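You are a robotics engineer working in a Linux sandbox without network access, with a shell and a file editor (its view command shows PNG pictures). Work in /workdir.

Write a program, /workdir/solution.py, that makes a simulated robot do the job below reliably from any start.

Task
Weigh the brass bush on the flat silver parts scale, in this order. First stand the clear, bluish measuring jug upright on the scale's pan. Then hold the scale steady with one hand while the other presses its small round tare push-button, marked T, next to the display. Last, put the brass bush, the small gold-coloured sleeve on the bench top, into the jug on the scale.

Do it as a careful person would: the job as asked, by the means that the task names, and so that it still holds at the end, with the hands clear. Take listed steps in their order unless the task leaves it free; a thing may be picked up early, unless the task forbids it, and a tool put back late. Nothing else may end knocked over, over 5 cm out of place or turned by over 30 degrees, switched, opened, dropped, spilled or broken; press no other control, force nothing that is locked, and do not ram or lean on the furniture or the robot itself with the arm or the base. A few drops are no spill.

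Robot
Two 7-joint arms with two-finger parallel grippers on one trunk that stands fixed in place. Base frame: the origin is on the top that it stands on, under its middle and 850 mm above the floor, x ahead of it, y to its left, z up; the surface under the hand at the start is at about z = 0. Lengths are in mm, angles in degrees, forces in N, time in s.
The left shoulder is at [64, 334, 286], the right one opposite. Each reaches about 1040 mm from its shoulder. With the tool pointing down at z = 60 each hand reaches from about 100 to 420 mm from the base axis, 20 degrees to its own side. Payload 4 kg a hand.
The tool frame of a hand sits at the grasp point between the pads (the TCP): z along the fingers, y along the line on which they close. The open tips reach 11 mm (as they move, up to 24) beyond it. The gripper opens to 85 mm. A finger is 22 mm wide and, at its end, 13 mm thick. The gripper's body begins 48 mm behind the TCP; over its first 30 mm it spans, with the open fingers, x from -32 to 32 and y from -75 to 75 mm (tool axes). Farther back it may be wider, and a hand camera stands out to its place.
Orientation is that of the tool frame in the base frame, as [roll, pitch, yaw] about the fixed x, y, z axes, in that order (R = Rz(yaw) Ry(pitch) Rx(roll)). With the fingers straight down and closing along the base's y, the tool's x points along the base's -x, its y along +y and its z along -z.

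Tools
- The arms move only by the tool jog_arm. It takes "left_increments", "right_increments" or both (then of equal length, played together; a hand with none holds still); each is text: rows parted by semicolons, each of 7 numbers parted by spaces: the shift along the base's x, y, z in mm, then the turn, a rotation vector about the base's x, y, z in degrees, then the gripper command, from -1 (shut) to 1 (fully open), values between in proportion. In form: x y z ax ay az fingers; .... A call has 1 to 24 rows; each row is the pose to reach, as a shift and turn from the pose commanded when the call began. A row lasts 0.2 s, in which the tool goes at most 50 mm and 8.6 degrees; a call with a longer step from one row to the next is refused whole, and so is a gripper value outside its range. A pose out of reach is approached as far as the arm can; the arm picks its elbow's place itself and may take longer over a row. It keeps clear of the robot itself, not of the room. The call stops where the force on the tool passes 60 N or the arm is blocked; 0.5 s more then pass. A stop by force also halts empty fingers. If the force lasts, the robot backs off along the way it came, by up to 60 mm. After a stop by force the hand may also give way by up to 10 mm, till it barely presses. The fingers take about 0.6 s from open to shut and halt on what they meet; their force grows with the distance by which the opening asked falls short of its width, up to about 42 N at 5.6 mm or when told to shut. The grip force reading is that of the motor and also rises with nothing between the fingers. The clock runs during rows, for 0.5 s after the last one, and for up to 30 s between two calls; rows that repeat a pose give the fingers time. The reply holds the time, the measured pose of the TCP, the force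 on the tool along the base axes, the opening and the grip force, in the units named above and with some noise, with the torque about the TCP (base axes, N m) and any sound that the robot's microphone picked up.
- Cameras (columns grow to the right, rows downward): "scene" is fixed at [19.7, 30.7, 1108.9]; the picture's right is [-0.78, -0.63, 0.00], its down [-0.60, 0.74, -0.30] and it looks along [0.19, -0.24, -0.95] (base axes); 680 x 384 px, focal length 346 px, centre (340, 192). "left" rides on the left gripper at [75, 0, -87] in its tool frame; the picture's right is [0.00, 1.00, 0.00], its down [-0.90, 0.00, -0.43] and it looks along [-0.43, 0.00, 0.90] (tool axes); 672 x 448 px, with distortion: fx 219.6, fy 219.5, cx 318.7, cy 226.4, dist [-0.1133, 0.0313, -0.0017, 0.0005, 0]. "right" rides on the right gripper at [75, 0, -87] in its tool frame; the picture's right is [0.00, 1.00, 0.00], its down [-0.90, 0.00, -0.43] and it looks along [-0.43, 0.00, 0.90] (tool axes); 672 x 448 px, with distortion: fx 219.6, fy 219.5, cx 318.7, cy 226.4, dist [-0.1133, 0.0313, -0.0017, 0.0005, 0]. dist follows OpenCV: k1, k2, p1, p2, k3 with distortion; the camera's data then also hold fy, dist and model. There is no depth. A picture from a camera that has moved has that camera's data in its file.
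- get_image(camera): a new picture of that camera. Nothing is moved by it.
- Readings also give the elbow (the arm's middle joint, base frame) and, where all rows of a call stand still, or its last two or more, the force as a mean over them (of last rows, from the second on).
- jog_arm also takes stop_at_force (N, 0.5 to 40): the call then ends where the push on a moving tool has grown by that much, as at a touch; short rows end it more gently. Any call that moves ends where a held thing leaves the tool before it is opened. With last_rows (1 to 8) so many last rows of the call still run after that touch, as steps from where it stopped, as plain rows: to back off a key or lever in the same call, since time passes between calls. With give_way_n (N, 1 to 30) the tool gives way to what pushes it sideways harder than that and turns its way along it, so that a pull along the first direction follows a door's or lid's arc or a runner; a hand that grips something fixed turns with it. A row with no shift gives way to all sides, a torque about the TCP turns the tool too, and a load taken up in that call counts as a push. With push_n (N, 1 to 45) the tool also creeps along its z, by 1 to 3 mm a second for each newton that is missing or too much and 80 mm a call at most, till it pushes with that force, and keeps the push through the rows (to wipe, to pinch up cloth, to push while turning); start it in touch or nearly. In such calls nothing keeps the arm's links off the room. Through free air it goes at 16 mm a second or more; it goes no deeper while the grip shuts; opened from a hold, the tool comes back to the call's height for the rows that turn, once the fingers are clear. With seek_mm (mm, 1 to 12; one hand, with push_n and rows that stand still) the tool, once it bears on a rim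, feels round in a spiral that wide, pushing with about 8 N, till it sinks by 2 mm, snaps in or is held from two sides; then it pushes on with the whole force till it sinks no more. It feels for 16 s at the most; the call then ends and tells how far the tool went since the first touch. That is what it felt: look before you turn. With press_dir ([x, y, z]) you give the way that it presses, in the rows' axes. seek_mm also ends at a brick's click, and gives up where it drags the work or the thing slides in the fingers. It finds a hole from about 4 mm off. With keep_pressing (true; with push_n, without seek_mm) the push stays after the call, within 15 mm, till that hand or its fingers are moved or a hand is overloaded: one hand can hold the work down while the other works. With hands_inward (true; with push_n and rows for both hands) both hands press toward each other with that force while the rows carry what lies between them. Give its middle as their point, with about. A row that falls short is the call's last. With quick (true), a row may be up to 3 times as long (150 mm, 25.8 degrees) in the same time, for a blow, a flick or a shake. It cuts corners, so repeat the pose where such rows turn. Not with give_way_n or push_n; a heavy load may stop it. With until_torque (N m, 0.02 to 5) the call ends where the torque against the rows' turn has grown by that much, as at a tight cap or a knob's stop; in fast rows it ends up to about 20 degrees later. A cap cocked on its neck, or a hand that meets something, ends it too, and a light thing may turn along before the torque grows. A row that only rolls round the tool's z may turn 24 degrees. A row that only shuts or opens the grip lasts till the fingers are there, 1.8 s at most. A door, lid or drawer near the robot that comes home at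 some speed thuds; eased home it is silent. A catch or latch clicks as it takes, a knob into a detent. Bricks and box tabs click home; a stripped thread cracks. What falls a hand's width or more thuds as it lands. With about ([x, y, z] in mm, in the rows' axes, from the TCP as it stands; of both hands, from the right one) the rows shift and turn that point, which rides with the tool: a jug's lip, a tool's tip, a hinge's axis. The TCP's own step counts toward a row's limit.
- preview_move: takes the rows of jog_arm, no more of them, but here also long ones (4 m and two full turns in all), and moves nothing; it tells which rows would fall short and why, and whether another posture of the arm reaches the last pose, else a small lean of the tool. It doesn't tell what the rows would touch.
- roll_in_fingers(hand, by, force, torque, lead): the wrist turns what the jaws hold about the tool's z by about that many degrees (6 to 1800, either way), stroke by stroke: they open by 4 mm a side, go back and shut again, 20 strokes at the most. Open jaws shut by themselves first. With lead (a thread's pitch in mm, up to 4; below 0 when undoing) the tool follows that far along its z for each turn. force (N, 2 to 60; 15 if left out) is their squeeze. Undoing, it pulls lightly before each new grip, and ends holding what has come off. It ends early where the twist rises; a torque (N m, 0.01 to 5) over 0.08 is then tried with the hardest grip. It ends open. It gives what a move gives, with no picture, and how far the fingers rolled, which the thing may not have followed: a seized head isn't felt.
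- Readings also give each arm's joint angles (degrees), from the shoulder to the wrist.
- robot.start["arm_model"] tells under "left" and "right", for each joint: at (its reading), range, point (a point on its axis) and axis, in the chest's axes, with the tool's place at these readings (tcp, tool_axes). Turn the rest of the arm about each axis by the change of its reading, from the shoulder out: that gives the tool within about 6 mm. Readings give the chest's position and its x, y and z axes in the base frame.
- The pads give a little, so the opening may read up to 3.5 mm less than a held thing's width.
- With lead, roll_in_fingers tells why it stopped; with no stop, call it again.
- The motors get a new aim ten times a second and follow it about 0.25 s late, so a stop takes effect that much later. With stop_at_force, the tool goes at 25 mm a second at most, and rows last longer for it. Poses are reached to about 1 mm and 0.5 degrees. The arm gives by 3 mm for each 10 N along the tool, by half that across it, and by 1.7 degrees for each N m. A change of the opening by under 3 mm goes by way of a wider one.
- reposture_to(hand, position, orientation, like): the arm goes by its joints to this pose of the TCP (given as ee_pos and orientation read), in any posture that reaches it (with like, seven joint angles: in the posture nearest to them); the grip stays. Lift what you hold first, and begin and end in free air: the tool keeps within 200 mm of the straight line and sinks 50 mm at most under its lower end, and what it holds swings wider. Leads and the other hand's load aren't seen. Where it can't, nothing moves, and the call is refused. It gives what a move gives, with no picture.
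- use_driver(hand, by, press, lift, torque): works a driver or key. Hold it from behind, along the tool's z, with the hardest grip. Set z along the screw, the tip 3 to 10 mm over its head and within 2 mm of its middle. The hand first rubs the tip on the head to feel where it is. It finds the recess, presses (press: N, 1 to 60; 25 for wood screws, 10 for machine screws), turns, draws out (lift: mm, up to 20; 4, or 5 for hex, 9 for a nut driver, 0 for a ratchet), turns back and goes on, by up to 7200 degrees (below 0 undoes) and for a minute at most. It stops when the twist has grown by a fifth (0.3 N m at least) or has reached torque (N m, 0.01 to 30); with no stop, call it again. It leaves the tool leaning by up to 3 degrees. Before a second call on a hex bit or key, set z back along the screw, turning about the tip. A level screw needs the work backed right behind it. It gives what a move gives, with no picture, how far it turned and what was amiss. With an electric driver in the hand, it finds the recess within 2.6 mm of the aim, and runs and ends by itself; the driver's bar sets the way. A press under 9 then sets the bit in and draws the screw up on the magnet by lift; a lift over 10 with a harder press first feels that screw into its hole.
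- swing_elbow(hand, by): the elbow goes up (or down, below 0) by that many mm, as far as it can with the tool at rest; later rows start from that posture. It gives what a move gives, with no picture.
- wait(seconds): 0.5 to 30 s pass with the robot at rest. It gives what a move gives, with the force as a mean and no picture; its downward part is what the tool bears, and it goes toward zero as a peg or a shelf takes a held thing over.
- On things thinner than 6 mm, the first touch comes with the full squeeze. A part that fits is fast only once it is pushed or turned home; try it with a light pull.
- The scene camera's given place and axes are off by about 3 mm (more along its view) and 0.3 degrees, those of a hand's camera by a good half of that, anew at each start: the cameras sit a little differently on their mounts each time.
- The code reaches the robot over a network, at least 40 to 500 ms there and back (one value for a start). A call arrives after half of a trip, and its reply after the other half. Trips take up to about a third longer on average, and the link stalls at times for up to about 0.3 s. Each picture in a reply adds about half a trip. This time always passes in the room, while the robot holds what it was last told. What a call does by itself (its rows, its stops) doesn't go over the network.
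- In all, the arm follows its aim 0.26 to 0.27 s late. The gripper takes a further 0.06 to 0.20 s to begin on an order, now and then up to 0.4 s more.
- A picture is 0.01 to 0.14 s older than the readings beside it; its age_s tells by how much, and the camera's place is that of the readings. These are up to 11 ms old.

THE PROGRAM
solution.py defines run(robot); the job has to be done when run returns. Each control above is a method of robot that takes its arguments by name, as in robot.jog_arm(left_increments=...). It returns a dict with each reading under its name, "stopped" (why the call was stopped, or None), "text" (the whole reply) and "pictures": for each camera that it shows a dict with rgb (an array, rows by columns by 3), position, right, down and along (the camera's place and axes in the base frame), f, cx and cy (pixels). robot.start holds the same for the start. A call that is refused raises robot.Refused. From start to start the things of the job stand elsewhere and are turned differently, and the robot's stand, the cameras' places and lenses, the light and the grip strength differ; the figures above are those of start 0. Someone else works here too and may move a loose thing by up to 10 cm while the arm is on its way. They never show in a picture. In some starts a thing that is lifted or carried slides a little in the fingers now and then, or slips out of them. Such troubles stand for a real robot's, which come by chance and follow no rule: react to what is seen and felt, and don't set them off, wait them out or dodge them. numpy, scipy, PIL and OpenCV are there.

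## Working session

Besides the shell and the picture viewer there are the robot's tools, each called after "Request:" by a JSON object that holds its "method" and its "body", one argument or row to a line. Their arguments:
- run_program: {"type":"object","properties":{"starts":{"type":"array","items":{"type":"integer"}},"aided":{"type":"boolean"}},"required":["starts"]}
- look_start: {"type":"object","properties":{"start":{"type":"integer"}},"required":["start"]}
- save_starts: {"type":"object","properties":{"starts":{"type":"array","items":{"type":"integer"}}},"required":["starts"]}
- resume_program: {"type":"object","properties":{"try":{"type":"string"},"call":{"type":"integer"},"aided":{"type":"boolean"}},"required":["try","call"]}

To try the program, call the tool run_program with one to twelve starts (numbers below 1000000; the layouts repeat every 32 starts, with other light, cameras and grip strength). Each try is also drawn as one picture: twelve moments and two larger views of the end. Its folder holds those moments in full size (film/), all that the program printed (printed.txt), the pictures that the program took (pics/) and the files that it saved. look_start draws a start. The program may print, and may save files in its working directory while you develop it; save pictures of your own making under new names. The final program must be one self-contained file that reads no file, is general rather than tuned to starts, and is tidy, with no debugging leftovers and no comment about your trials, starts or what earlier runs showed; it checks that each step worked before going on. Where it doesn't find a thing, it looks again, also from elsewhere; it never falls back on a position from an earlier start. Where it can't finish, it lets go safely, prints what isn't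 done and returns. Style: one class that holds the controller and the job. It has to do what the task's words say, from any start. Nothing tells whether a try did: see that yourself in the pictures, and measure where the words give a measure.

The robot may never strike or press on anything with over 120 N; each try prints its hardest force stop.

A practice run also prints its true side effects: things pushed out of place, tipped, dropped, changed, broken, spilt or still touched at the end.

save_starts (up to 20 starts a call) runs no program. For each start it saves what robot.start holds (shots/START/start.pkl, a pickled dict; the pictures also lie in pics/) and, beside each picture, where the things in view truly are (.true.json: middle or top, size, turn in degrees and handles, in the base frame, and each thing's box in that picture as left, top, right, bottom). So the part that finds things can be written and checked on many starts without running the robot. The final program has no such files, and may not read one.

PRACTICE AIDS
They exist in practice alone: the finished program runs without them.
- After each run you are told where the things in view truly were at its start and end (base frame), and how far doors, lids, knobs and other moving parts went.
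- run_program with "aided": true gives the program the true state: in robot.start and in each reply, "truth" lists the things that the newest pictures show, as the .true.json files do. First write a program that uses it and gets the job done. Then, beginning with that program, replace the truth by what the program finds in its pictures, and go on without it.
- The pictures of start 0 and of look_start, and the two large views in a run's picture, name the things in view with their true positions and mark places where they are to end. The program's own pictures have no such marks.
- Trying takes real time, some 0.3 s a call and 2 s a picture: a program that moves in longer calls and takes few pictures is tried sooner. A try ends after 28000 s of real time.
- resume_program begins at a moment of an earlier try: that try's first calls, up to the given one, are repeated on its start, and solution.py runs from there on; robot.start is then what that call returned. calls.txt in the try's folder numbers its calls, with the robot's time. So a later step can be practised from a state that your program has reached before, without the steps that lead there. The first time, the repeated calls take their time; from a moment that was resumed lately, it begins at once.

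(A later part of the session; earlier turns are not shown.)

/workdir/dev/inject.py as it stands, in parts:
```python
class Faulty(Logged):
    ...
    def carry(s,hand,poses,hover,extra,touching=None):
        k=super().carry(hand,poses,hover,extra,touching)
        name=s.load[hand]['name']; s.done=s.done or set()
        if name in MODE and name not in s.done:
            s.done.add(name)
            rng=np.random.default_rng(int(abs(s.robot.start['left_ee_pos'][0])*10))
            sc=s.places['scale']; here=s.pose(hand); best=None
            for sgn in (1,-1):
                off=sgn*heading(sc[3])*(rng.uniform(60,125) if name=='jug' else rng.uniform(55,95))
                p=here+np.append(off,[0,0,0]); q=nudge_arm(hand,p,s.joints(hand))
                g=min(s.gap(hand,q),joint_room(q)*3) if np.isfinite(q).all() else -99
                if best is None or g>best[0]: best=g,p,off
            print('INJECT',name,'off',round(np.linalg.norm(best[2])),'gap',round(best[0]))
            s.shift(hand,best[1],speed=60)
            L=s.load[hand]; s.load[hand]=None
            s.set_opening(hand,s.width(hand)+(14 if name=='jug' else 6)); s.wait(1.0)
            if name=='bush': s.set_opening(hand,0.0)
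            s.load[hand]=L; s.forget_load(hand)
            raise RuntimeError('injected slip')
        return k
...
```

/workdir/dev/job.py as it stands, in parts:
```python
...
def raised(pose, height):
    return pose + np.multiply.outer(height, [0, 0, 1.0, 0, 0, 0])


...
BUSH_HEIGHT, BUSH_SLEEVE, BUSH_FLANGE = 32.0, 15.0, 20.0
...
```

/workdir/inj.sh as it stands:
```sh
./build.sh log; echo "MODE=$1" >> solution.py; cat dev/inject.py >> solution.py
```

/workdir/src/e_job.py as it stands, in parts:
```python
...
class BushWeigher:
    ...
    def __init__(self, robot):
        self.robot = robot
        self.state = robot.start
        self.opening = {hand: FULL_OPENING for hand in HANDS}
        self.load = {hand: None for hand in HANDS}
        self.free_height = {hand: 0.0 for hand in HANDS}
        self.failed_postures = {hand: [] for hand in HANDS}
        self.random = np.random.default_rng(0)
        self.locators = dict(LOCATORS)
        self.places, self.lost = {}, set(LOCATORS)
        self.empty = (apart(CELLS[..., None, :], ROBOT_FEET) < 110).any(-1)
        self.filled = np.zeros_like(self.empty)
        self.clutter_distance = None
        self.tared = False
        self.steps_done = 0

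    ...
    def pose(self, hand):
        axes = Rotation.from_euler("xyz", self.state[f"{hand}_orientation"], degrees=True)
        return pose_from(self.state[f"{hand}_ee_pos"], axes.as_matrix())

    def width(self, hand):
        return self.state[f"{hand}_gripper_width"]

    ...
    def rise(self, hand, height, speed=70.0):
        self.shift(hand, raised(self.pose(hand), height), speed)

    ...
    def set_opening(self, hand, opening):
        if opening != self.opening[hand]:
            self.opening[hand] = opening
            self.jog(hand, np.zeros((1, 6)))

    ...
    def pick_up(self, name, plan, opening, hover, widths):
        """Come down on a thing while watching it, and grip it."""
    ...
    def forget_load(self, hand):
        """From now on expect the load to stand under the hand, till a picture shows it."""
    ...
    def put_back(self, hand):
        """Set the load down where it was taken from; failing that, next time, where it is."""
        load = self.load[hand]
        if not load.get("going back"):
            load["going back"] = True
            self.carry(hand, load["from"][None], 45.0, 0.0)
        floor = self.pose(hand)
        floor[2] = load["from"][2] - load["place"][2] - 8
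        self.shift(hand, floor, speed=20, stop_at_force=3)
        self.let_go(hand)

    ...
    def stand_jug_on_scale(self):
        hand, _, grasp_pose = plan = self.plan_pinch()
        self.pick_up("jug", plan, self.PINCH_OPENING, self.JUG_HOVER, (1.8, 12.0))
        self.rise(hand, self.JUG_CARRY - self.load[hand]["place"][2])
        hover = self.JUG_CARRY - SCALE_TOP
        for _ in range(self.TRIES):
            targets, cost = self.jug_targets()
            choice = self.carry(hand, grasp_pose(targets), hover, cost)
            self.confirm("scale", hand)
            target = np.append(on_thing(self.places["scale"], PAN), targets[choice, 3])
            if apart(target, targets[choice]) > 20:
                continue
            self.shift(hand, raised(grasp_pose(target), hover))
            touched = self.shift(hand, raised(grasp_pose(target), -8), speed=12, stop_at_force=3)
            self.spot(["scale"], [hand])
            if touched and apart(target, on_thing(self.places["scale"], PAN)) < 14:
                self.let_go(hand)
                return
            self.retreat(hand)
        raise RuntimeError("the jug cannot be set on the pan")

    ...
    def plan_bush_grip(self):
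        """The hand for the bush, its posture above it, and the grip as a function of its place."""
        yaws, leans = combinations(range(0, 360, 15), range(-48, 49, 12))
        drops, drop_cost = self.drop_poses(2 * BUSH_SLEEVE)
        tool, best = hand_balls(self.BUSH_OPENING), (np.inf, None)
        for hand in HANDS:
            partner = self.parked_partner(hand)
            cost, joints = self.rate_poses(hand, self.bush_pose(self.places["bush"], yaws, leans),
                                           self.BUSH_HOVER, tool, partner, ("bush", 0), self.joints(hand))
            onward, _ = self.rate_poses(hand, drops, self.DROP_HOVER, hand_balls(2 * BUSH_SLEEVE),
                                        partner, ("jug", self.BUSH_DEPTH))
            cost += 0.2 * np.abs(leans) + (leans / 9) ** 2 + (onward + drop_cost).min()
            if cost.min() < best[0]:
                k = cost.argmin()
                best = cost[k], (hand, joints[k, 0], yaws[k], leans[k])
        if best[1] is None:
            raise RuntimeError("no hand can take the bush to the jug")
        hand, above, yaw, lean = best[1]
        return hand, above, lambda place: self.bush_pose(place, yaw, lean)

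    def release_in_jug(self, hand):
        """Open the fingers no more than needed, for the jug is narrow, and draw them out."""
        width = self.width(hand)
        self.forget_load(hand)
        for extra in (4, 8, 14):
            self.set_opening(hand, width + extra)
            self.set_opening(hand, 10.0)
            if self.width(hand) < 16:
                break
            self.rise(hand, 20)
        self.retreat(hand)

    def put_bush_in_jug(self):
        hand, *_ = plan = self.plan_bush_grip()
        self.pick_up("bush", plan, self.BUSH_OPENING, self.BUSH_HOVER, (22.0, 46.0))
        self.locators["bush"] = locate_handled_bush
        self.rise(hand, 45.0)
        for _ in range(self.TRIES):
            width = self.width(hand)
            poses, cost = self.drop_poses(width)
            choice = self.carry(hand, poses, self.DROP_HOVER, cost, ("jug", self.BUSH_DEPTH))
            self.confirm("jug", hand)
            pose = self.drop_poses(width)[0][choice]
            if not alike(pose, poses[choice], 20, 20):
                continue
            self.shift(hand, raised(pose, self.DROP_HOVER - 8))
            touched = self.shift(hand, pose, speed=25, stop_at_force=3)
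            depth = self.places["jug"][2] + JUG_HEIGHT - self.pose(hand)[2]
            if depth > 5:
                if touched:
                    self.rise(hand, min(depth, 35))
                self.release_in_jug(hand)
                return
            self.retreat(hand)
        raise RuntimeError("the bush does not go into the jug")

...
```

Request:
{"method": "run_program", "body": {
  "starts": [173,174,177,178,179,180]
}}

```text
start 173: the program ran to its end; ended at 247 s after 136 calls; force stops 0; side effects: none; picture: runs/021_start173/film.png
truly, at the start (base frame, mm): measuring jug middle [178.0, -130.0, 73.0], turned 80.0 degrees; parts scale pan top [253.0, 85.0, 18.0], turned -92.0 degrees; parts scale middle [235.0, 86.0, 9.0], turned -92.0 degrees; parts scale tare button middle [147.0, 35.0, 19.0], slid to -0.0 (shut 0.0, open 2.0); brass bush middle [328.0, 240.0, 16.0], turned 126.0 degrees; jug top [176.0, -144.0, 4.0], turned 80.0 degrees; steel parts dish middle [460.0, -70.0, 21.0], turned -90.0 degrees; spray degreaser trigger middle [657.0, 164.0, 225.0], turned to -0.0 degrees (shut 0.0, open 20.0); washer middle [510.0, -200.0, 1.0], turned -90.0 degrees; washer middle [521.0, -234.0, 1.0], turned -90.0 degrees; washer middle [510.0, -268.0, 1.0], turned -90.0 degrees; nut middle [615.0, -42.0, 18.0], turned -121.0 degrees; washer middle [622.0, -72.0, 15.0], turned 128.0 degrees
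truly, at the end (base frame, mm): measuring jug middle [261.0, 90.0, 91.0], turned 30.0 degrees; parts scale pan top [253.0, 85.0, 18.0], turned -92.0 degrees; parts scale middle [235.0, 86.0, 9.0], turned -92.0 degrees; parts scale tare button middle [147.0, 35.0, 19.0], slid to -0.0 (shut 0.0, open 2.0); brass bush middle [269.0, 63.0, 38.0], turned 178.0 degrees; jug top [249.0, 83.0, 22.0], turned 30.0 degrees; orange blank middle [330.0, 610.0, 69.0], turned 30.0 degrees; lid middle [670.0, -420.0, 210.0], turned -90.0 degrees; microfibre cloth middle [342.0, -492.0, 3.0]; red plug gauge middle [540.0, 490.0, 64.0], turned -90.0 degrees; green plug gauge middle [520.0, 590.0, 64.0], turned -90.0 degrees; inspection card middle [430.0, 350.0, 1.0], turned -90.0 degrees; sponge middle [535.0, -430.0, 16.0]; aluminium slug middle [550.0, -550.0, 30.0], turned -90.0 degrees; fifty millimetre gauge block middle [540.0, 405.0, 5.0], turned -95.0 degrees
truly, parts that move: parts scale tare button slides from 0 (shut) to 2 (open) mm: -0 at the start, -0 to 1.8 on the way, -0 at the end; spray degreaser trigger turns from 0 (shut) to 20 (open) degrees: -0 at the start, -0 to -0 on the way, -0 at the end; right bench drawer slides from 0 (shut) to 380 (open) mm: 0 at the start, 0 to 0 on the way, 0 at the end
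INJECT jug off 74 gap 105
Setback: injected slip.
INJECT bush off 64 gap 17
90 heard thud
Setback: injected slip.
Setback: the fingers met something on the way down to the bush.
126 heard thud
Done.

start 174: the program ran to its end; ended at 246 s after 135 calls; force stops 0; side effects: none; picture: runs/021_start174/film.png
truly, at the start (base frame, mm): measuring jug middle [159.0, 184.0, 73.0], turned 86.0 degrees; parts scale pan top [171.0, -159.0, 18.0], turned 102.0 degrees; parts scale middle [189.0, -155.0, 9.0], turned 102.0 degrees; parts scale tare button middle [262.0, -84.0, 19.0], slid to -0.0 (shut 0.0, open 2.0); brass bush middle [328.0, -364.0, 16.0], turned -14.0 degrees; jug top [158.0, 169.0, 4.0], turned 86.0 degrees
truly, at the end (base frame, mm): measuring jug middle [162.0, -154.0, 91.0], turned 160.0 degrees; parts scale pan top [171.0, -159.0, 18.0], turned 102.0 degrees; parts scale middle [189.0, -155.0, 9.0], turned 102.0 degrees; parts scale tare button middle [262.0, -84.0, 19.0], slid to -0.0 (shut 0.0, open 2.0); brass bush middle [180.0, -155.0, 38.0], turned -86.0 degrees; jug top [175.0, -159.0, 22.0], turned 160.0 degrees
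truly, parts that move: parts scale tare button slides from 0 (shut) to 2 (open) mm: -0 at the start, -0 to 1.7 on the way, -0 at the end; right bench drawer slides from 0 (shut) to 380 (open) mm: 0 at the start, 0 to 0 on the way, 0 at the end; left bench drawer slides from 0 (shut) to 380 (open) mm: 0 at the start, 0 to 0 on the way, 0 at the end
Setback: the jug is not where it was seen before.
INJECT jug off 76 gap 39
Setback: injected slip.
INJECT bush off 65 gap 19
101 heard thud
Setback: injected slip.
Done.

start 177: the program ran to its end; ended at 944 s after 567 calls; force stops 0; side effects: bush on the floor; picture: runs/021_start177/film.png
truly, at the start (base frame, mm): measuring jug middle [224.0, 258.0, 73.0], turned -154.0 degrees; parts scale pan top [218.0, -128.0, 18.0], turned 133.0 degrees; parts scale middle [231.0, -116.0, 9.0], turned 133.0 degrees; parts scale tare button middle [257.0, -17.0, 19.0], slid to -0.0 (shut 0.0, open 2.0); brass bush middle [0.0, -230.0, 16.0], turned -101.0 degrees; jug top [237.0, 264.0, 4.0], turned -154.0 degrees
truly, at the end (base frame, mm): measuring jug middle [208.0, -137.0, 91.0], turned -138.0 degrees; parts scale pan top [218.0, -128.0, 18.0], turned 133.0 degrees; parts scale middle [231.0, -116.0, 9.0], turned 133.0 degrees; parts scale tare button middle [257.0, -17.0, 19.0], slid to -0.0 (shut 0.0, open 2.0); brass bush middle [686.0, -855.0, -834.0], turned 68.0 degrees; jug top [218.0, -128.0, 22.0], turned -138.0 degrees
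truly, parts that move: parts scale tare button slides from 0 (shut) to 2 (open) mm: -0 at the start, -0 to 1.7 on the way, -0 at the end; right bench drawer slides from 0 (shut) to 380 (open) mm: 0 at the start, 0 to 0 on the way, 0 at the end; left bench drawer slides from 0 (shut) to 380 (open) mm: 0 at the start, 0 to 0 on the way, 0 at the end; spray degreaser trigger turns from 0 (shut) to 20 (open) degrees: -0 at the start, -0 to -0 on the way, -0 at the end
INJECT jug off 96 gap 93
Setback: injected slip.
Setback: the fingers met something on the way down to the jug.
Setback: the jug is not in sight.
lookout right scale+jug+bush
INJECT bush off 77 gap 22
147 heard thud
148 heard thud, thud
Setback: injected slip.
lookout left scale+jug+bush
lookout left bush
lookout left bush
lookout right bush
lookout left bush
lookout right bush
lookout left bush
lookout right bush
lookout left bush
Setback: the bush cannot be found.
lookout right scale+jug+bush
lookout right bush
lookout right bush
lookout right bush
lookout left bush
lookout right bush
lookout left bush
lookout right bush
lookout left bush
Setback: the bush cannot be found.
lookout right scale+jug+bush
lookout right bush
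lookout right bush
lookout right bush
lookout left bush
lookout right bush
lookout right bush
lookout right bush
lookout left bush
Setback: the bush cannot be found.
lookout right scale+jug+bush
lookout right bush
lookout right bush
lookout right bush
lookout left bush
lookout right bush
lookout left bush
lookout right bush
lookout left bush
Setback: the bush cannot be found.
lookout right scale+jug+bush
lookout right bush
lookout right bush
lookout right bush
lookout left bush
lookout right bush
lookout left bush
lookout right bush
lookout left bush
Setback: the bush cannot be found.
lookout right scale+jug+bush
lookout right bush
lookout right bush
lookout right bush
lookout left bush
lookout right bush
lookout left bush
lookout right bush
lookout left bush
Setback: the bush cannot be found.
lookout right scale+jug+bush
lookout right bush
lookout right bush
lookout right bush
lookout left bush
lookout right bush
lookout right bush
lookout right bush
lookout left bush
Setback: the bush cannot be found.
lookout right scale+jug+bush
lookout right bush
lookout right bush
lookout right bush
lookout left bush
lookout right bush
lookout right bush
lookout right bush
lookout left bush
Setback: the bush cannot be found.
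lookout right scale+jug+bush
lookout right bush
lookout right bush
lookout right bush
lookout left bush
lookout right bush
lookout left bush
lookout right bush
lookout left bush
Setback: the bush cannot be found.
Not done: putting the bush into the jug.

start 178: the program ran to its end; ended at 495 s after 257 calls; force stops 0; side effects: none; picture: runs/021_start178/film.png
truly, at the start (base frame, mm): measuring jug middle [286.0, 261.0, 73.0], turned 45.0 degrees; parts scale pan top [184.0, -79.0, 18.0], turned 84.0 degrees; parts scale middle [202.0, -81.0, 9.0], turned 84.0 degrees; parts scale tare button middle [294.0, -36.0, 19.0], slid to -0.0 (shut 0.0, open 2.0); brass bush middle [234.0, -374.0, 16.0], turned 134.0 degrees; jug top [276.0, 251.0, 4.0], turned 45.0 degrees
truly, at the end (base frame, mm): measuring jug middle [181.0, -69.0, 91.0], turned 117.0 degrees; parts scale pan top [184.0, -79.0, 18.0], turned 84.0 degrees; parts scale middle [202.0, -81.0, 9.0], turned 84.0 degrees; parts scale tare button middle [294.0, -36.0, 19.0], slid to -0.0 (shut 0.0, open 2.0); brass bush middle [207.0, -104.0, 38.0], turned -21.0 degrees; jug top [188.0, -82.0, 22.0], turned 117.0 degrees
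truly, parts that move: parts scale tare button slides from 0 (shut) to 2 (open) mm: -0 at the start, -0 to 1.6 on the way, -0 at the end; right bench drawer slides from 0 (shut) to 380 (open) mm: 0 at the start, 0 to 0 on the way, 0 at the end
INJECT jug off 85 gap 58
Setback: injected slip.
INJECT bush off 76 gap 20
85 heard thud
Setback: injected slip.
Setback: the bush slipped out of the right hand.
Setback: the fingers missed the bush.
Setback: the fingers missed the bush.
Setback: the fingers missed the bush.
Setback: the fingers missed the bush.
Setback: the bush is not where it was seen before.
Setback: the fingers missed the bush.
Setback: the fingers missed the bush.
Setback: the bush slipped out of the right hand.
Done.

start 179: the program ran to its end; ended at 442 s after 243 calls; force stops 0; side effects: none; picture: runs/021_start179/film.png
truly, at the start (base frame, mm): measuring jug middle [275.0, 39.0, 73.0], turned -11.0 degrees; parts scale pan top [283.0, -181.0, 18.0], turned 83.0 degrees; parts scale middle [301.0, -183.0, 9.0], turned 83.0 degrees; parts scale tare button middle [393.0, -138.0, 19.0], slid to -0.0 (shut 0.0, open 2.0); brass bush middle [218.0, -412.0, 16.0], turned -136.0 degrees; jug top [261.0, 42.0, 4.0], turned -11.0 degrees
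truly, at the end (base frame, mm): measuring jug middle [271.0, -190.0, 91.0], turned -160.0 degrees; parts scale pan top [283.0, -181.0, 18.0], turned 83.0 degrees; parts scale middle [301.0, -183.0, 9.0], turned 83.0 degrees; parts scale tare button middle [393.0, -138.0, 19.0], slid to -0.0 (shut 0.0, open 2.0); brass bush middle [299.0, -191.0, 40.0], turned -100.0 degrees; jug top [285.0, -185.0, 22.0], turned -160.0 degrees
truly, parts that move: parts scale tare button slides from 0 (shut) to 2 (open) mm: -0 at the start, -0 to 1.6 on the way, -0 at the end; right bench drawer slides from 0 (shut) to 380 (open) mm: 0 at the start, 0 to 0 on the way, 0 at the end; left bench drawer slides from 0 (shut) to 380 (open) mm: 0 at the start, 0 to 0 on the way, 0 at the end
Setback: the jug is not where it was seen before.
INJECT jug off 100 gap 56
Setback: injected slip.
lookout right scale+jug+bush
Setback: the jug cannot be set on the pan.
Setback: the jug cannot be set on the pan.
INJECT bush off 80 gap 24
207 heard thud
Setback: injected slip.
Done.

start 180: the program ran to its end; ended at 315 s after 167 calls; force stops 0; side effects: none; picture: runs/021_start180/film.png
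truly, at the start (base frame, mm): measuring jug middle [245.0, -360.0, 73.0], turned 37.0 degrees; parts scale pan top [269.0, -88.0, 18.0], turned -105.0 degrees; parts scale middle [252.0, -83.0, 9.0], turned -105.0 degrees; parts scale tare button middle [155.0, -114.0, 19.0], slid to -0.0 (shut 0.0, open 2.0); brass bush middle [145.0, 237.0, 16.0], turned 65.0 degrees; jug top [233.0, -369.0, 4.0], turned 37.0 degrees; spray degreaser trigger middle [657.0, -136.0, 225.0], turned to -0.0 degrees (shut 0.0, open 20.0); spray degreaser middle [670.0, -170.0, 135.0], turned -70.0 degrees; rubber stamp middle [530.0, -150.0, 39.0], turned -90.0 degrees; ten millimetre gauge block middle [540.0, -39.0, 5.0], turned -83.0 degrees; twenty millimetre gauge block middle [540.0, 9.0, 5.0], turned -87.0 degrees; inspection card middle [430.0, 50.0, 1.0], turned -90.0 degrees; thirty millimetre gauge block middle [540.0, 57.0, 5.0], turned -91.0 degrees; steel parts dish middle [460.0, -370.0, 21.0], turned -90.0 degrees; fifty millimetre gauge block middle [540.0, 105.0, 5.0], turned -95.0 degrees; red plug gauge middle [540.0, 190.0, 64.0], turned -90.0 degrees
truly, at the end (base frame, mm): measuring jug middle [286.0, -88.0, 91.0], turned -1.0 degrees; parts scale pan top [269.0, -88.0, 18.0], turned -105.0 degrees; parts scale middle [252.0, -83.0, 9.0], turned -105.0 degrees; parts scale tare button middle [155.0, -113.0, 19.0], slid to -0.0 (shut 0.0, open 2.0); brass bush middle [257.0, -108.0, 38.0], turned 126.0 degrees; jug top [271.0, -88.0, 22.0], turned -1.0 degrees; orange blank middle [330.0, 570.0, 69.0], turned 70.0 degrees; orange blank middle [330.0, 310.0, 69.0], turned 30.0 degrees; orange blank middle [522.0, 582.0, 73.0], turned -10.0 degrees; steel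 parts dish middle [460.0, -370.0, 21.0], turned -90.0 degrees; washer middle [510.0, -500.0, 1.0], turned -90.0 degrees; green plug gauge middle [520.0, 290.0, 64.0], turned -90.0 degrees; washer middle [521.0, -534.0, 1.0], turned -90.0 degrees; washer middle [510.0, -568.0, 1.0], turned -90.0 degrees; orange blank middle [655.0, 455.0, 73.0], turned -50.0 degrees
truly, parts that move: parts scale tare button slides from 0 (shut) to 2 (open) mm: -0 at the start, -0 to 1.5 on the way, -0 at the end; spray degreaser trigger turns from 0 (shut) to 20 (open) degrees: -0 at the start, -0 to -0 on the way, -0 at the end; right bench drawer slides from 0 (shut) to 380 (open) mm: 0 at the start, 0 to 0 on the way, 0 at the end
INJECT jug off 104 gap 104
Setback: injected slip.
lookout left scale+jug+bush
Setback: the jug is not in sight.
lookout left scale+jug+bush
rear hold
INJECT bush off 82 gap 25
109 heard thud
Setback: injected slip.
Setback: the bush is not where it was seen before.
Setback: the bush slipped out of the left hand.
Done.
```

```bash
cd /workdir; f(){ cut -c1-170 runs/021_start$1/log.txt | grep -v ' pic ' | sed -e 's/q \[[^]]*\]//' -e "s/, 'jug'/ jug/g" -e "s/'//g" -e 's/lost \[\]//' ; }; f 173 | sed -n '/INJECT bush/,$p' | head -48; echo =====; f 178 | sed -n '/INJECT bush/,$p' | head -60
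```

```text
## INJECT bush off 64 gap 17
89 t161 jog r [244 17 221]  F [0 0 -1] w 29.3  
90 t162 jog r [243 17 221]  F [0 0 0] w 34.7  {heard: thud}
## 90 heard thud
91 wait 
92 t165 jog r [243 17 221]  F [0 0 0] w 0.0  
## Setback: injected slip.
   spot [scale jug, bush] [scene, left, right] True {scale: [232, 88, 0, 268] jug: [246, 84, 18, 30], bush: [231, -35, 0, 0]} 
96 t174 jog l [346 462 397]  F [1 1 0] w 62.3  
97 t176 rep r [243 17 329]  dq=1 F [0 -1 0] w 0.0  
98 t179 rep r [397 -217 365]  dq=3 F [0 -1 0] w 0.0  
99 t182 rep r [345 -462 397]  dq=16 F [0 0 0] w 0.0  
100 t185 rep l [400 208 358]  dq=1 F [1 -1 0] w 62.3  
101 t188 rep l [230 -35 311]  dq=3 F [-1 0 0] w 62.3  
102 t191 rep l [231 -35 90]  dq=0 F [-1 0 -1] w 62.3  
   spot [bush] [left] True {bush: [242, -24, 0, 0]} 
104 t194 jog l [242 -24 69]  F [0 1 0] w 62.3  
   spot [bush] [left] True {bush: [239, -23, 0, 0]} 
106 t196 jog l [240 -23 35]  F [-1 0 2] w 62.3 touch 
## Setback: the fingers met something on the way down to the bush.
107 t198 jog l [240 -24 91]  F [0 0 -1] w 62.3  
   spot [scale jug, bush] [scene, left, right] False {scale: [238, 84, 0, 268] jug: [246, 84, 18, 30], bush: [241, -24, 0, 0]} 
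111 t205 rep r [345 -462 397]  dq=16 F [0 0 -1] w 0.0  
112 t208 rep l [241 -24 91]  dq=0 F [0 0 0] w 62.3  
   spot [bush] [left] True {bush: [235, -24, 0, 0]} 
114 t210 jog l [236 -24 70]  F [0 0 0] w 62.3  
   spot [bush] [left] True {bush: [234, -24, 0, 0]} 
116 t213 jog l [234 -24 30]  F [1 0 0] w 62.3  
   spot [bush] [left] True {bush: [238, -24, 0, 0]} 
118 t215 jog l [234 -24 30]  F [0 0 0] w 39.7  
119 t217 jog l [233 -23 76]  F [1 -1 -2] w 39.7  
120 t220 rep l [233 -22 263]  dq=0 F [0 0 -1] w 39.4  
121 t222 rep l [238 29 263]  dq=0 F [0 1 -1] w 39.4  
122 t224 rep l [243 83 262]  dq=4 F [-1 0 -1] w 39.4  
   spot [jug] [left] True {jug: [251, 83, 18, 30]} 
124 t225 jog l [248 82 254]  F [0 0 -3] w 39.4  
125 t230 jog l [249 82 151]  F [0 1 -1] w 39.4  
126 t231 jog l [249 82 151]  F [0 0 0] w 43.3  {heard: thud}
## 126 heard thud
127 t233 jog l [249 82 151]  F [-1 0 0] w 10.4  
128 t235 jog l [248 82 263]  F [0 0 0] w 10.4  
   spot [scale jug, bush] [scene, left, right] True {scale: [239, 85, 0, 267] jug: [252, 83, 18, 30], bush: [268, 68, 18, 0]} 
132 t240 rep l [249 82 318]  dq=0 F [0 0 0] w 10.4  
133 t242 rep l [367 254 358]  dq=16 F [0 0 0] w 10.4  
134 t245 rep l [345 462 397]  dq=33 F [0 0 0] w 10.4  
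135 t247 rep r [345 -462 397]  dq=15 F [1 1 0] w 0.0  
## Done.
=====
## INJECT bush off 76 gap 20
84 t165 jog l [196 -4 222]  F [0 0 -1] w 29.5  
85 t167 jog l [196 -4 222]  F [1 1 0] w 35.3  {heard: thud}
## 85 heard thud
86 wait 
87 t170 jog l [196 -4 222]  F [1 0 -1] w 0.0  
## Setback: injected slip.
   spot [scale jug, bush] [scene, left, right] True {scale: [206, -83, 0, 83] jug: [190, -80, 18, 117], bush: [151, 71, 0, 0]} 
91 t178 jog r [346 -462 396]  F [1 0 0] w 62.5  
92 t180 rep l [196 -4 329]  dq=1 F [-1 0 1] w 0.0  
93 t183 rep l [376 206 364]  dq=2 F [0 0 0] w 0.0  
94 t186 rep l [345 462 397]  dq=21 F [0 0 -1] w 0.0  
95 t189 rep r [405 -276 373]  dq=2 F [0 0 0] w 62.5  
96 t192 rep r [339 -69 345]  dq=1 F [-1 0 0] w 62.5  
97 t195 rep r [151 71 311]  dq=3 F [0 0 0] w 62.5  
98 t198 rep r [151 71 90]  dq=1 F [0 -1 -1] w 62.5  
   spot [bush] [right] True {bush: [151, 59, 0, 0]} 
100 t201 jog r [151 59 70]  F [0 0 0] w 62.5  
   spot [bush] [right] True {bush: [150, 59, 0, 0]} 
102 t204 jog r [150 60 31]  F [0 0 1] w 62.5  
   spot [bush] [right] True {bush: [150, 58, 0, 0]} 
104 t207 jog r [150 59 31]  F [0 1 0] w 39.6  
105 t208 jog r [150 60 76]  F [0 1 -1] w 39.6  
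106 t212 rep r [152 66 229]  dq=5 F [0 0 1] w 0.2 STOP stopped (right hand): the held thing left the tool; the commanded pose is now the measured 
## Setback: the bush slipped out of the right hand.
107 t213 jog r [152 65 261]  F [0 0 0] w 0.2  
   spot [scale jug, bush] [scene, left, right] True {scale: [200, -77, 0, 83] jug: [184, -78, 18, 114], bush: [148, 53, 0, 0]} 
111 t221 jog r [152 65 260]  F [0 0 0] w 62.2  
112 t223 rep l [345 462 397]  dq=21 F [1 0 -1] w 0.0  
113 t225 rep r [148 53 90]  dq=2 F [0 0 0] w 62.2  
   spot [bush] [right] True {bush: [140, 47, 0, 0]} 
115 t227 jog r [141 46 70]  F [0 1 2] w 62.2  
   spot [bush] [right] True {bush: [146, 51, 0, 0]} 
117 t230 jog r [146 51 30]  F [0 -1 0] w 62.2  
   spot [bush] [right] True {bush: [140, 45, 0, 0]} 
119 t233 jog r [146 52 30]  F [0 0 0] w 46.7  
120 t235 jog r [146 52 30]  F [0 0 0] w 62.3  
## Setback: the fingers missed the bush.
121 t236 jog r [146 52 92]  F [0 0 1] w 62.3  
   spot [scale jug, bush] [scene, left, right] False {scale: [201, -78, 0, 84] jug: [184, -78, 18, 114], bush: [141, 46, 0, 0]} 
125 t243 rep l [345 462 397]  dq=21 F [0 0 -1] w 0.0  
126 t245 rep r [186 115 311]  dq=1 F [0 0 0] w 62.3  
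127 t247 rep r [144 90 314]  dq=0 F [0 1 0] w 62.3  
128 t250 rep r [142 71 311]  dq=0 F [0 0 0] w 62.3  
129 t251 rep r [141 46 90]  dq=0 F [0 0 0] w 62.3  
   spot [bush] [right] True {bush: [142, 46, 0, 0]} 
131 t254 jog r [141 46 69]  F [0 0 -1] w 62.3  
   spot [bush] [right] True {bush: [141, 44, 0, 0]} 
133 t257 jog r [141 44 32]  F [1 0 0] w 62.3  
   spot [bush] [right] True {bush: [140, 53, 0, 0]} 
135 t260 jog r [142 44 32]  F [0 -1 0] w 46.7  
136 t261 jog r [142 44 32]  F [0 0 0] w 61.8  
## Setback: the fingers missed the bush.
137 t263 jog r [141 44 91]  F [0 0 0] w 61.8  
   spot [scale jug, bush] [scene, left, right] True {scale: [201, -78, 0, 84] jug: [184, -78, 18, 114], bush: [141, 47, 0, 0]} 
141 t271 rep l [345 462 397]  dq=21 F [0 0 0] w 0.0  
142 t274 rep r [219 202 311]  dq=1 F [0 -1 0] w 61.8  
143 t276 rep r [213 166 350]  dq=1 F [-1 0 0] w 61.8  
144 t279 rep r [180 111 310]  dq=4 F [0 0 0] w 61.8  
145 t281 rep r [141 47 91]  dq=3 F [0 1 0] w 61.8  
```

```bash
cd /workdir; f(){ cut -c1-170 runs/021_start$1/log.txt | grep -v ' pic ' | sed -e 's/q \[[^]]*\]//' -e "s/, 'jug'/ jug/g" -e "s/'//g" -e 's/lost \[\]//' ; }; f 179 | sed -n '/INJECT jug/,$p' | head -75
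```

```text
## INJECT jug off 100 gap 56
26 t48 jog r [318 -314 184]  F [0 0 -1] w 3.4  
27 t50 jog r [318 -314 184]  F [1 0 1] w 17.9  
28 wait 
## Setback: injected slip.
29 t52 jog r [317 -314 206]  F [0 1 0] w 17.9  
   spot [scale jug, bush] [scene, left, right] False {scale: [300, -185, 0, 84] jug: [273, -279, 0, -157], bush: [218, -414, 0, 0]} lost [jug]
33 t60 rep l [346 461 397]  dq=9 F [-1 0 0] w 84.9  
34 t62 rep r [318 -314 316]  dq=0 F [0 1 0] w 17.9  
35 t64 rep r [272 -204 333]  dq=1 F [0 0 0] w 17.9  
## lookout right scale+jug+bush
   spot [jug] [right, scene] True {jug: [260, -318, 0, -147]} 
38 t67 jog l [346 461 397]  F [0 0 0] w 48.4  
39 t70 rep r [346 -462 397]  dq=14 F [0 0 0] w 17.9  
40 t74 rep l [498 133 384]  dq=0 F [-1 0 1] w 48.4  
41 t76 rep l [257 -261 317]  dq=3 F [0 0 -1] w 48.4  
42 t78 rep l [256 -261 208]  dq=1 F [0 0 -1] w 48.4  
   spot [jug] [left] True {jug: [260, -312, 0, -147]} 
44 t81 jog l [257 -256 184]  F [1 0 0] w 48.4  
   spot [jug] [left] True {jug: [260, -309, 0, -144]} 
46 t85 jog l [257 -252 134]  F [0 0 -1] w 48.4  
   spot [jug] [left] True {jug: [260, -303, 0, -141]} 
48 t88 jog l [257 -252 133]  F [0 1 0] w 3.9  
49 t90 jog l [258 -253 186]  F [0 0 -2] w 3.9  
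50 t92 rep l [273 -190 185]  dq=1 F [0 0 -2] w 3.9  
51 t93 rep l [288 -127 185]  dq=0 F [0 0 -2] w 3.9  
   spot [scale] [left] True {scale: [302, -184, 0, 83]} 
53 t95 jog l [290 -125 185]  F [1 0 -2] w 3.9  
54 t100 jog l [290 -124 143]  F [0 0 -1] w 3.9  
   spot [scale] [left] True {scale: [303, -183, 0, 84]} 
56 t102 jog l [291 -124 185]  F [0 0 -2] w 3.9  
57 t104 rep l [291 -124 184]  dq=0 F [0 1 -1] w 3.9  
58 t105 rep l [291 -124 184]  dq=0 F [0 0 -1] w 3.9  
   spot [scale] [left] True {scale: [302, -184, 0, 82]} 
60 t107 jog l [291 -125 186]  F [1 0 -2] w 3.9  
61 t112 jog l [291 -124 141]  F [0 0 -2] w 3.9  
   spot [scale] [left] True {scale: [303, -184, 0, 83]} 
63 t114 jog l [291 -124 186]  F [0 0 -2] w 3.9  
64 t116 rep l [292 -125 185]  dq=0 F [0 -1 -2] w 3.9  
65 t117 rep l [292 -125 185]  dq=0 F [0 -1 -2] w 3.9  
   spot [scale] [left] True {scale: [302, -183, 0, 83]} 
67 t119 jog l [291 -125 185]  F [0 1 -1] w 3.9  
68 t124 jog l [290 -125 142]  F [0 1 -2] w 3.9  
   spot [scale] [left] True {scale: [303, -184, 0, 83]} 
70 t127 jog l [291 -125 186]  F [0 0 -1] w 3.9  
71 t128 rep l [291 -125 186]  dq=0 F [0 0 -2] w 3.9  
72 t129 rep l [292 -125 185]  dq=0 F [-1 0 -2] w 3.9  
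   spot [scale] [left] True {scale: [303, -184, 0, 83]} 
74 t131 jog l [292 -126 185]  F [0 0 -2] w 3.9  
75 t136 jog l [292 -125 142]  F [1 0 -1] w 3.9  
   spot [scale] [left] True {scale: [303, -184, 0, 83]} 
77 t139 jog l [292 -125 185]  F [0 0 -2] w 3.9  
78 t140 rep l [292 -125 186]  dq=0 F [-1 -1 -2] w 3.9  
79 t141 rep l [292 -125 186]  dq=0 F [1 1 -2] w 3.9  
   spot [scale] [left] True {scale: [303, -183, 0, 83]} 
81 t143 jog l [292 -125 185]  F [0 0 -2] w 3.9  
82 t148 jog l [292 -124 143]  F [0 0 -2] w 3.9  
   spot [scale] [left] True {scale: [303, -183, 0, 84]} 
84 t151 jog l [292 -124 186]  F [0 0 -1] w 3.9  
## Setback: the jug cannot be set on the pan.
85 t152 rep l [275 -188 181]  dq=0 F [0 0 -2] w 3.9  
86 t154 rep l [257 -252 177]  dq=0 F [0 0 -2] w 3.9  
87 t157 jog l [257 -252 131]  F [-1 0 0] w 3.9 touch 
88 t159 jog l [257 -252 131]  F [0 -1 0] w 33.9  
89 t160 jog l [257 -253 204]  F [0 0 -1] w 33.9  
   spot [scale jug, bush] [scene, left, right] True {scale: [301, -186, 0, 83] jug: [262, -317, 0, -141], bush: [218, -414, 0, 0]} 
93 t168 jog l [257 -253 205]  F [0 1 0] w 48.3  
94 t169 rep r [346 -461 397]  dq=14 F [0 0 0] w 17.9  
95 t171 rep l [254 -260 207]  dq=0 F [0 0 0] w 48.3  
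   spot [jug] [left] True {jug: [262, -318, 0, -141]} 
97 t173 jog l [253 -262 185]  F [1 0 0] w 48.3  
   spot [jug] [left] True {jug: [262, -317, 0, -141]} 
99 t177 jog l [251 -260 133]  F [0 0 -1] w 48.3  
   spot [jug] [left] True {jug: [259, -311, 0, -138]} 
101 t180 jog l [252 -260 132]  F [0 0 0] w 4.7  
```

```bash
cd /workdir; python3 - <<'EOF'
p='/workdir/src/e_job.py'; s=open(p).read()
def rep(a,b):
    global s
    assert s.count(a)==1,(s.count(a),a); s=s.replace(a,b)
rep('raised(grasp_pose(target), -8), speed=12','raised(grasp_pose(target), -25), speed=12')
rep('load["place"][2] - 8\n','load["place"][2] - 25\n')
rep('''        self.random = np''','''        self.poor_grips = []
        self.random = np''')
rep('''            cost += 0.2 * np.abs(leans) + (leans / 9) ** 2 + (onward + drop_cost).min()
''','''            cost += 0.2 * np.abs(leans) + (leans / 9) ** 2 + (onward + drop_cost).min()
            cost += sum(30 * np.cos(np.radians(yaws - yaw)) ** 4 for yaw in self.poor_grips)
''')
rep('''    def put_bush_in_jug(self):
        hand, *_ = plan = self.plan_bush_grip()
        self.pick_up("bush", plan, self.BUSH_OPENING, self.BUSH_HOVER, (22.0, 46.0))
        self.locators["bush"] = locate_handled_bush
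        self.rise(hand, 45.0)
''','''    def put_bush_in_jug(self):
        hand = self.take_bush()
''')
rep('''    def release_in_jug(self, hand):''','''    def take_bush(self):
        """Lift the bush and return the hand; if it is caught by the flange, try other ways first."""
        hand, *_ = plan = self.plan_bush_grip()
        self.pick_up("bush", plan, self.BUSH_OPENING, self.BUSH_HOVER, (22.0, 51.0))
        self.locators["bush"] = locate_handled_bush
        if self.width(hand) > BUSH_SLEEVE + BUSH_FLANGE and len(self.poor_grips) < 3:
            self.poor_grips.append(self.pose(hand)[3])
            self.forget_load(hand)
            self.set_opening(hand, self.BUSH_OPENING)
            raise RuntimeError("the bush sits badly between the fingers")
        self.poor_grips.clear()
        self.rise(hand, 45.0)
        return hand

    def release_in_jug(self, hand):''')
open(p,'w').write(s)
p='/workdir/dev/inject.py'; s=open(p).read()
s=s.replace("rng.uniform(55,95)","rng.uniform(62,90)")
open(p,'w').write(s)
EOF
sh inj.sh "('jug','bush')"
```

```text
(no output)
```

Request:
{"method": "run_program", "body": {
  "starts": [178,179,181,187,183,185]
}}

```text
start 178: the program ran to its end; ended at 275 s after 135 calls; force stops 0; side effects: none; picture: runs/022_start178/film.png
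truly, at the start (base frame, mm): measuring jug middle [286.0, 261.0, 73.0], turned 45.0 degrees; parts scale pan top [184.0, -79.0, 18.0], turned 84.0 degrees; parts scale middle [202.0, -81.0, 9.0], turned 84.0 degrees; parts scale tare button middle [294.0, -36.0, 19.0], slid to -0.0 (shut 0.0, open 2.0); brass bush middle [234.0, -374.0, 16.0], turned 134.0 degrees; jug top [276.0, 251.0, 4.0], turned 45.0 degrees
truly, at the end (base frame, mm): measuring jug middle [176.0, -63.0, 91.0], turned 111.0 degrees; parts scale pan top [184.0, -79.0, 18.0], turned 84.0 degrees; parts scale middle [202.0, -81.0, 9.0], turned 84.0 degrees; parts scale tare button middle [294.0, -36.0, 19.0], slid to -0.0 (shut 0.0, open 2.0); brass bush middle [175.0, -79.0, 40.0], turned 115.0 degrees; jug top [182.0, -76.0, 22.0], turned 111.0 degrees
truly, parts that move: parts scale tare button slides from 0 (shut) to 2 (open) mm: -0 at the start, -0 to 1.6 on the way, -0 at the end; right bench drawer slides from 0 (shut) to 380 (open) mm: 0 at the start, 0 to 0 on the way, 0 at the end
Setback: the jug is not where it was seen before.
INJECT jug off 85 gap 58
Setback: injected slip.
INJECT bush off 77 gap 22
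99 heard thud
Setback: injected slip.
Done.

start 179: the program ran to its end; ended at 358 s after 196 calls; force stops 0; side effects: none; picture: runs/022_start179/film.png
truly, at the start (base frame, mm): measuring jug middle [275.0, 39.0, 73.0], turned -11.0 degrees; parts scale pan top [283.0, -181.0, 18.0], turned 83.0 degrees; parts scale middle [301.0, -183.0, 9.0], turned 83.0 degrees; parts scale tare button middle [393.0, -138.0, 19.0], slid to -0.0 (shut 0.0, open 2.0); brass bush middle [218.0, -412.0, 16.0], turned -136.0 degrees; jug top [261.0, 42.0, 4.0], turned -11.0 degrees
truly, at the end (base frame, mm): measuring jug middle [271.0, -188.0, 91.0], turned -155.0 degrees; parts scale pan top [283.0, -181.0, 18.0], turned 83.0 degrees; parts scale middle [301.0, -183.0, 9.0], turned 83.0 degrees; parts scale tare button middle [393.0, -138.0, 19.0], slid to -0.0 (shut 0.0, open 2.0); brass bush middle [295.0, -200.0, 38.0], turned 158.0 degrees; jug top [285.0, -182.0, 22.0], turned -155.0 degrees
truly, parts that move: parts scale tare button slides from 0 (shut) to 2 (open) mm: -0 at the start, -0 to 1.6 on the way, -0 at the end; right bench drawer slides from 0 (shut) to 380 (open) mm: 0 at the start, 0 to 0 on the way, 0 at the end; left bench drawer slides from 0 (shut) to 380 (open) mm: 0 at the start, 0 to 0 on the way, 0 at the end
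INJECT jug off 100 gap 56
Setback: injected slip.
Setback: the jug is not in sight.
lookout right scale+jug+bush
124 heard thud
Setback: the bush slipped out of the left hand.
Setback: the bush slipped out of the left hand.
INJECT bush off 80 gap 23
156 heard thud
Setback: injected slip.
lookout left scale+jug+bush
Done.

start 181: the program ran to its end; ended at 298 s after 130 calls; force stops 0; side effects: none; picture: runs/022_start181/film.png
truly, at the start (base frame, mm): measuring jug middle [245.0, -274.0, 73.0], turned 137.0 degrees; parts scale pan top [209.0, 2.0, 18.0], turned -45.0 degrees; parts scale middle [196.0, -11.0, 9.0], turned -45.0 degrees; parts scale tare button middle [174.0, -111.0, 19.0], slid to -0.0 (shut 0.0, open 2.0); brass bush middle [225.0, 305.0, 16.0], turned 179.0 degrees; jug top [256.0, -284.0, 4.0], turned 137.0 degrees; spray degreaser trigger middle [657.0, 64.0, 225.0], turned to -0.0 degrees (shut 0.0, open 20.0); rubber stamp middle [530.0, 50.0, 39.0], turned -90.0 degrees; spray degreaser middle [670.0, 30.0, 135.0], turned -70.0 degrees; ten millimetre gauge block middle [540.0, 161.0, 5.0], turned -83.0 degrees; twenty millimetre gauge block middle [540.0, 209.0, 5.0], turned -87.0 degrees; inspection card middle [430.0, 250.0, 1.0], turned -90.0 degrees; thirty millimetre gauge block middle [540.0, 257.0, 5.0], turned -91.0 degrees; steel parts dish middle [460.0, -170.0, 21.0], turned -90.0 degrees; wing nut middle [634.0, -118.0, 24.0], turned -157.0 degrees; steel setting ring middle [650.0, 230.0, 11.0], turned -90.0 degrees
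truly, at the end (base frame, mm): measuring jug middle [211.0, 14.0, 91.0], turned 78.0 degrees; parts scale pan top [209.0, 2.0, 18.0], turned -45.0 degrees; parts scale middle [196.0, -11.0, 9.0], turned -45.0 degrees; parts scale tare button middle [174.0, -111.0, 19.0], slid to -0.0 (shut 0.0, open 2.0); brass bush middle [194.0, -25.0, 38.0], turned -169.0 degrees; jug top [208.0, 0.0, 22.0], turned 78.0 degrees; orange blank middle [330.0, 510.0, 69.0], turned 30.0 degrees; lid middle [670.0, -520.0, 210.0], turned -90.0 degrees; green plug gauge middle [520.0, 490.0, 64.0], turned -90.0 degrees; microfibre cloth middle [342.0, -592.0, 3.0]; red plug gauge middle [540.0, 390.0, 64.0], turned -90.0 degrees; sponge middle [535.0, -530.0, 16.0]; washer middle [510.0, -368.0, 1.0], turned -90.0 degrees
truly, parts that move: parts scale tare button slides from 0 (shut) to 2 (open) mm: -0 at the start, -0 to 1.6 on the way, -0 at the end; spray degreaser trigger turns from 0 (shut) to 20 (open) degrees: -0 at the start, -0 to -0 on the way, -0 at the end; right bench drawer slides from 0 (shut) to 380 (open) mm: 0 at the start, 0 to 0 on the way, 0 at the end; left bench drawer slides from 0 (shut) to 380 (open) mm: 0 at the start, 0 to 0 on the way, 0 at the end
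INJECT jug off 117 gap 137
Setback: injected slip.
lookout left scale+jug+bush
rear hold
INJECT bush off 87 gap 27
94 heard thud
Setback: injected slip.
Done.

start 187: the program ran to its end; ended at 323 s after 145 calls; force stops 0; side effects: none; picture: runs/022_start187/film.png
truly, at the start (base frame, mm): measuring jug middle [292.0, 178.0, 73.0], turned 75.0 degrees; parts scale pan top [266.0, -170.0, 18.0], turned 106.0 degrees; parts scale middle [283.0, -165.0, 9.0], turned 106.0 degrees; parts scale tare button middle [350.0, -88.0, 19.0], slid to -0.0 (shut 0.0, open 2.0); brass bush middle [200.0, -483.0, 16.0], turned -177.0 degrees; jug top [288.0, 164.0, 4.0], turned 75.0 degrees
truly, at the end (base frame, mm): measuring jug middle [240.0, -168.0, 91.0], turned -150.0 degrees; parts scale pan top [266.0, -170.0, 18.0], turned 106.0 degrees; parts scale middle [283.0, -165.0, 9.0], turned 106.0 degrees; parts scale tare button middle [350.0, -88.0, 19.0], slid to -0.0 (shut 0.0, open 2.0); brass bush middle [273.0, -156.0, 40.0], turned 121.0 degrees; jug top [252.0, -161.0, 22.0], turned -150.0 degrees
truly, parts that move: parts scale tare button slides from 0 (shut) to 2 (open) mm: -0 at the start, -0 to 1.5 on the way, -0 at the end; right bench drawer slides from 0 (shut) to 380 (open) mm: 0 at the start, 0 to 0 on the way, 0 at the end; left bench drawer slides from 0 (shut) to 380 (open) mm: 0 at the start, 0 to 0 on the way, 0 at the end
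Setback: the jug is not where it was seen before.
INJECT jug off 100 gap 95
Setback: injected slip.
INJECT bush off 80 gap 26
95 heard thud, thud
Setback: injected slip.
Setback: the bush sits badly between the fingers.
Done.

start 183: the program ran to its end; ended at 273 s after 137 calls; force stops 0; side effects: none; picture: runs/022_start183/film.png
truly, at the start (base frame, mm): measuring jug middle [53.0, -205.0, 73.0], turned 0.0 degrees; parts scale pan top [254.0, -6.0, 18.0], turned -79.0 degrees; parts scale middle [236.0, -9.0, 9.0], turned -79.0 degrees; parts scale tare button middle [162.0, -79.0, 19.0], slid to -0.0 (shut 0.0, open 2.0); brass bush middle [166.0, 306.0, 16.0], turned 36.0 degrees; jug top [38.0, -205.0, 4.0], turned 0.0 degrees; spray degreaser trigger middle [607.0, 14.0, 225.0], turned to -0.0 degrees (shut 0.0, open 20.0); steel parts dish middle [410.0, -220.0, 21.0], turned -90.0 degrees; spray degreaser middle [620.0, -20.0, 135.0], turned -70.0 degrees; washer middle [460.0, -350.0, 1.0], turned -90.0 degrees; rubber stamp middle [480.0, 0.0, 39.0], turned -90.0 degrees; washer middle [471.0, -384.0, 1.0], turned -90.0 degrees; washer middle [460.0, -418.0, 1.0], turned -90.0 degrees; nut middle [565.0, -192.0, 18.0], turned -121.0 degrees; washer middle [572.0, -223.0, 15.0], turned 128.0 degrees; ten millimetre gauge block middle [490.0, 111.0, 5.0], turned -83.0 degrees
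truly, at the end (base frame, mm): measuring jug middle [271.0, -5.0, 91.0], turned 13.0 degrees; parts scale pan top [254.0, -6.0, 18.0], turned -79.0 degrees; parts scale middle [236.0, -9.0, 9.0], turned -79.0 degrees; parts scale tare button middle [162.0, -79.0, 19.0], slid to -0.0 (shut 0.0, open 2.0); brass bush middle [250.0, -14.0, 40.0], turned -161.0 degrees; jug top [257.0, -8.0, 22.0], turned 13.0 degrees; orange blank middle [280.0, 460.0, 69.0], turned 30.0 degrees; lid middle [620.0, -570.0, 210.0], turned -90.0 degrees; green plug gauge middle [470.0, 440.0, 64.0], turned -90.0 degrees; red plug gauge middle [490.0, 340.0, 64.0], turned -90.0 degrees; washer middle [460.0, -418.0, 1.0], turned -90.0 degrees; washer middle [471.0, -384.0, 1.0], turned -90.0 degrees; sponge middle [485.0, -580.0, 16.0]; orange blank middle [280.0, 720.0, 69.0], turned 70.0 degrees; washer middle [460.0, -350.0, 1.0], turned -90.0 degrees; water bottle middle [620.0, -570.0, 107.0], turned -90.0 degrees
truly, parts that move: parts scale tare button slides from 0 (shut) to 2 (open) mm: -0 at the start, -0 to 1.6 on the way, -0 at the end; spray degreaser trigger turns from 0 (shut) to 20 (open) degrees: -0 at the start, -0 to -0 on the way, -0 at the end
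INJECT jug off 76 gap 110
Setback: injected slip.
Setback: the jug is not where it was seen before.
rear hold
INJECT bush off 69 gap 23
100 heard thud
Setback: injected slip.
Done.

start 185: the program ran to its end; ended at 304 s after 156 calls; force stops 0; side effects: none; picture: runs/022_start185/film.png
truly, at the start (base frame, mm): measuring jug middle [224.0, -38.0, 73.0], turned 42.0 degrees; parts scale pan top [161.0, -570.0, 18.0], turned 89.0 degrees; parts scale middle [179.0, -570.0, 9.0], turned 89.0 degrees; parts scale tare button middle [266.0, -516.0, 19.0], slid to -0.0 (shut 0.0, open 2.0); brass bush middle [259.0, -428.0, 16.0], turned -57.0 degrees; jug top [213.0, -48.0, 4.0], turned 42.0 degrees
truly, at the end (base frame, mm): measuring jug middle [151.0, -568.0, 91.0], turned 177.0 degrees; parts scale middle [179.0, -570.0, 9.0], turned 89.0 degrees; parts scale tare button middle [266.0, -516.0, 19.0], slid to -0.0 (shut 0.0, open 2.0); brass bush middle [173.0, -563.0, 40.0], turned 68.0 degrees
truly, parts that move: parts scale tare button slides from 0 (shut) to 2 (open) mm: -0 at the start, -0 to 1.6 on the way, -0 at the end; right bench drawer slides from 0 (shut) to 380 (open) mm: 0 at the start, 0 to 0 on the way, 0 at the end; left bench drawer slides from 0 (shut) to 380 (open) mm: 0 at the start, 0 to 0 on the way, 0 at the end
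Setback: the jug is not where it was seen before.
INJECT jug off 115 gap 135
Setback: injected slip.
INJECT bush off 86 gap 34
125 heard thud
Setback: injected slip.
Done.
```

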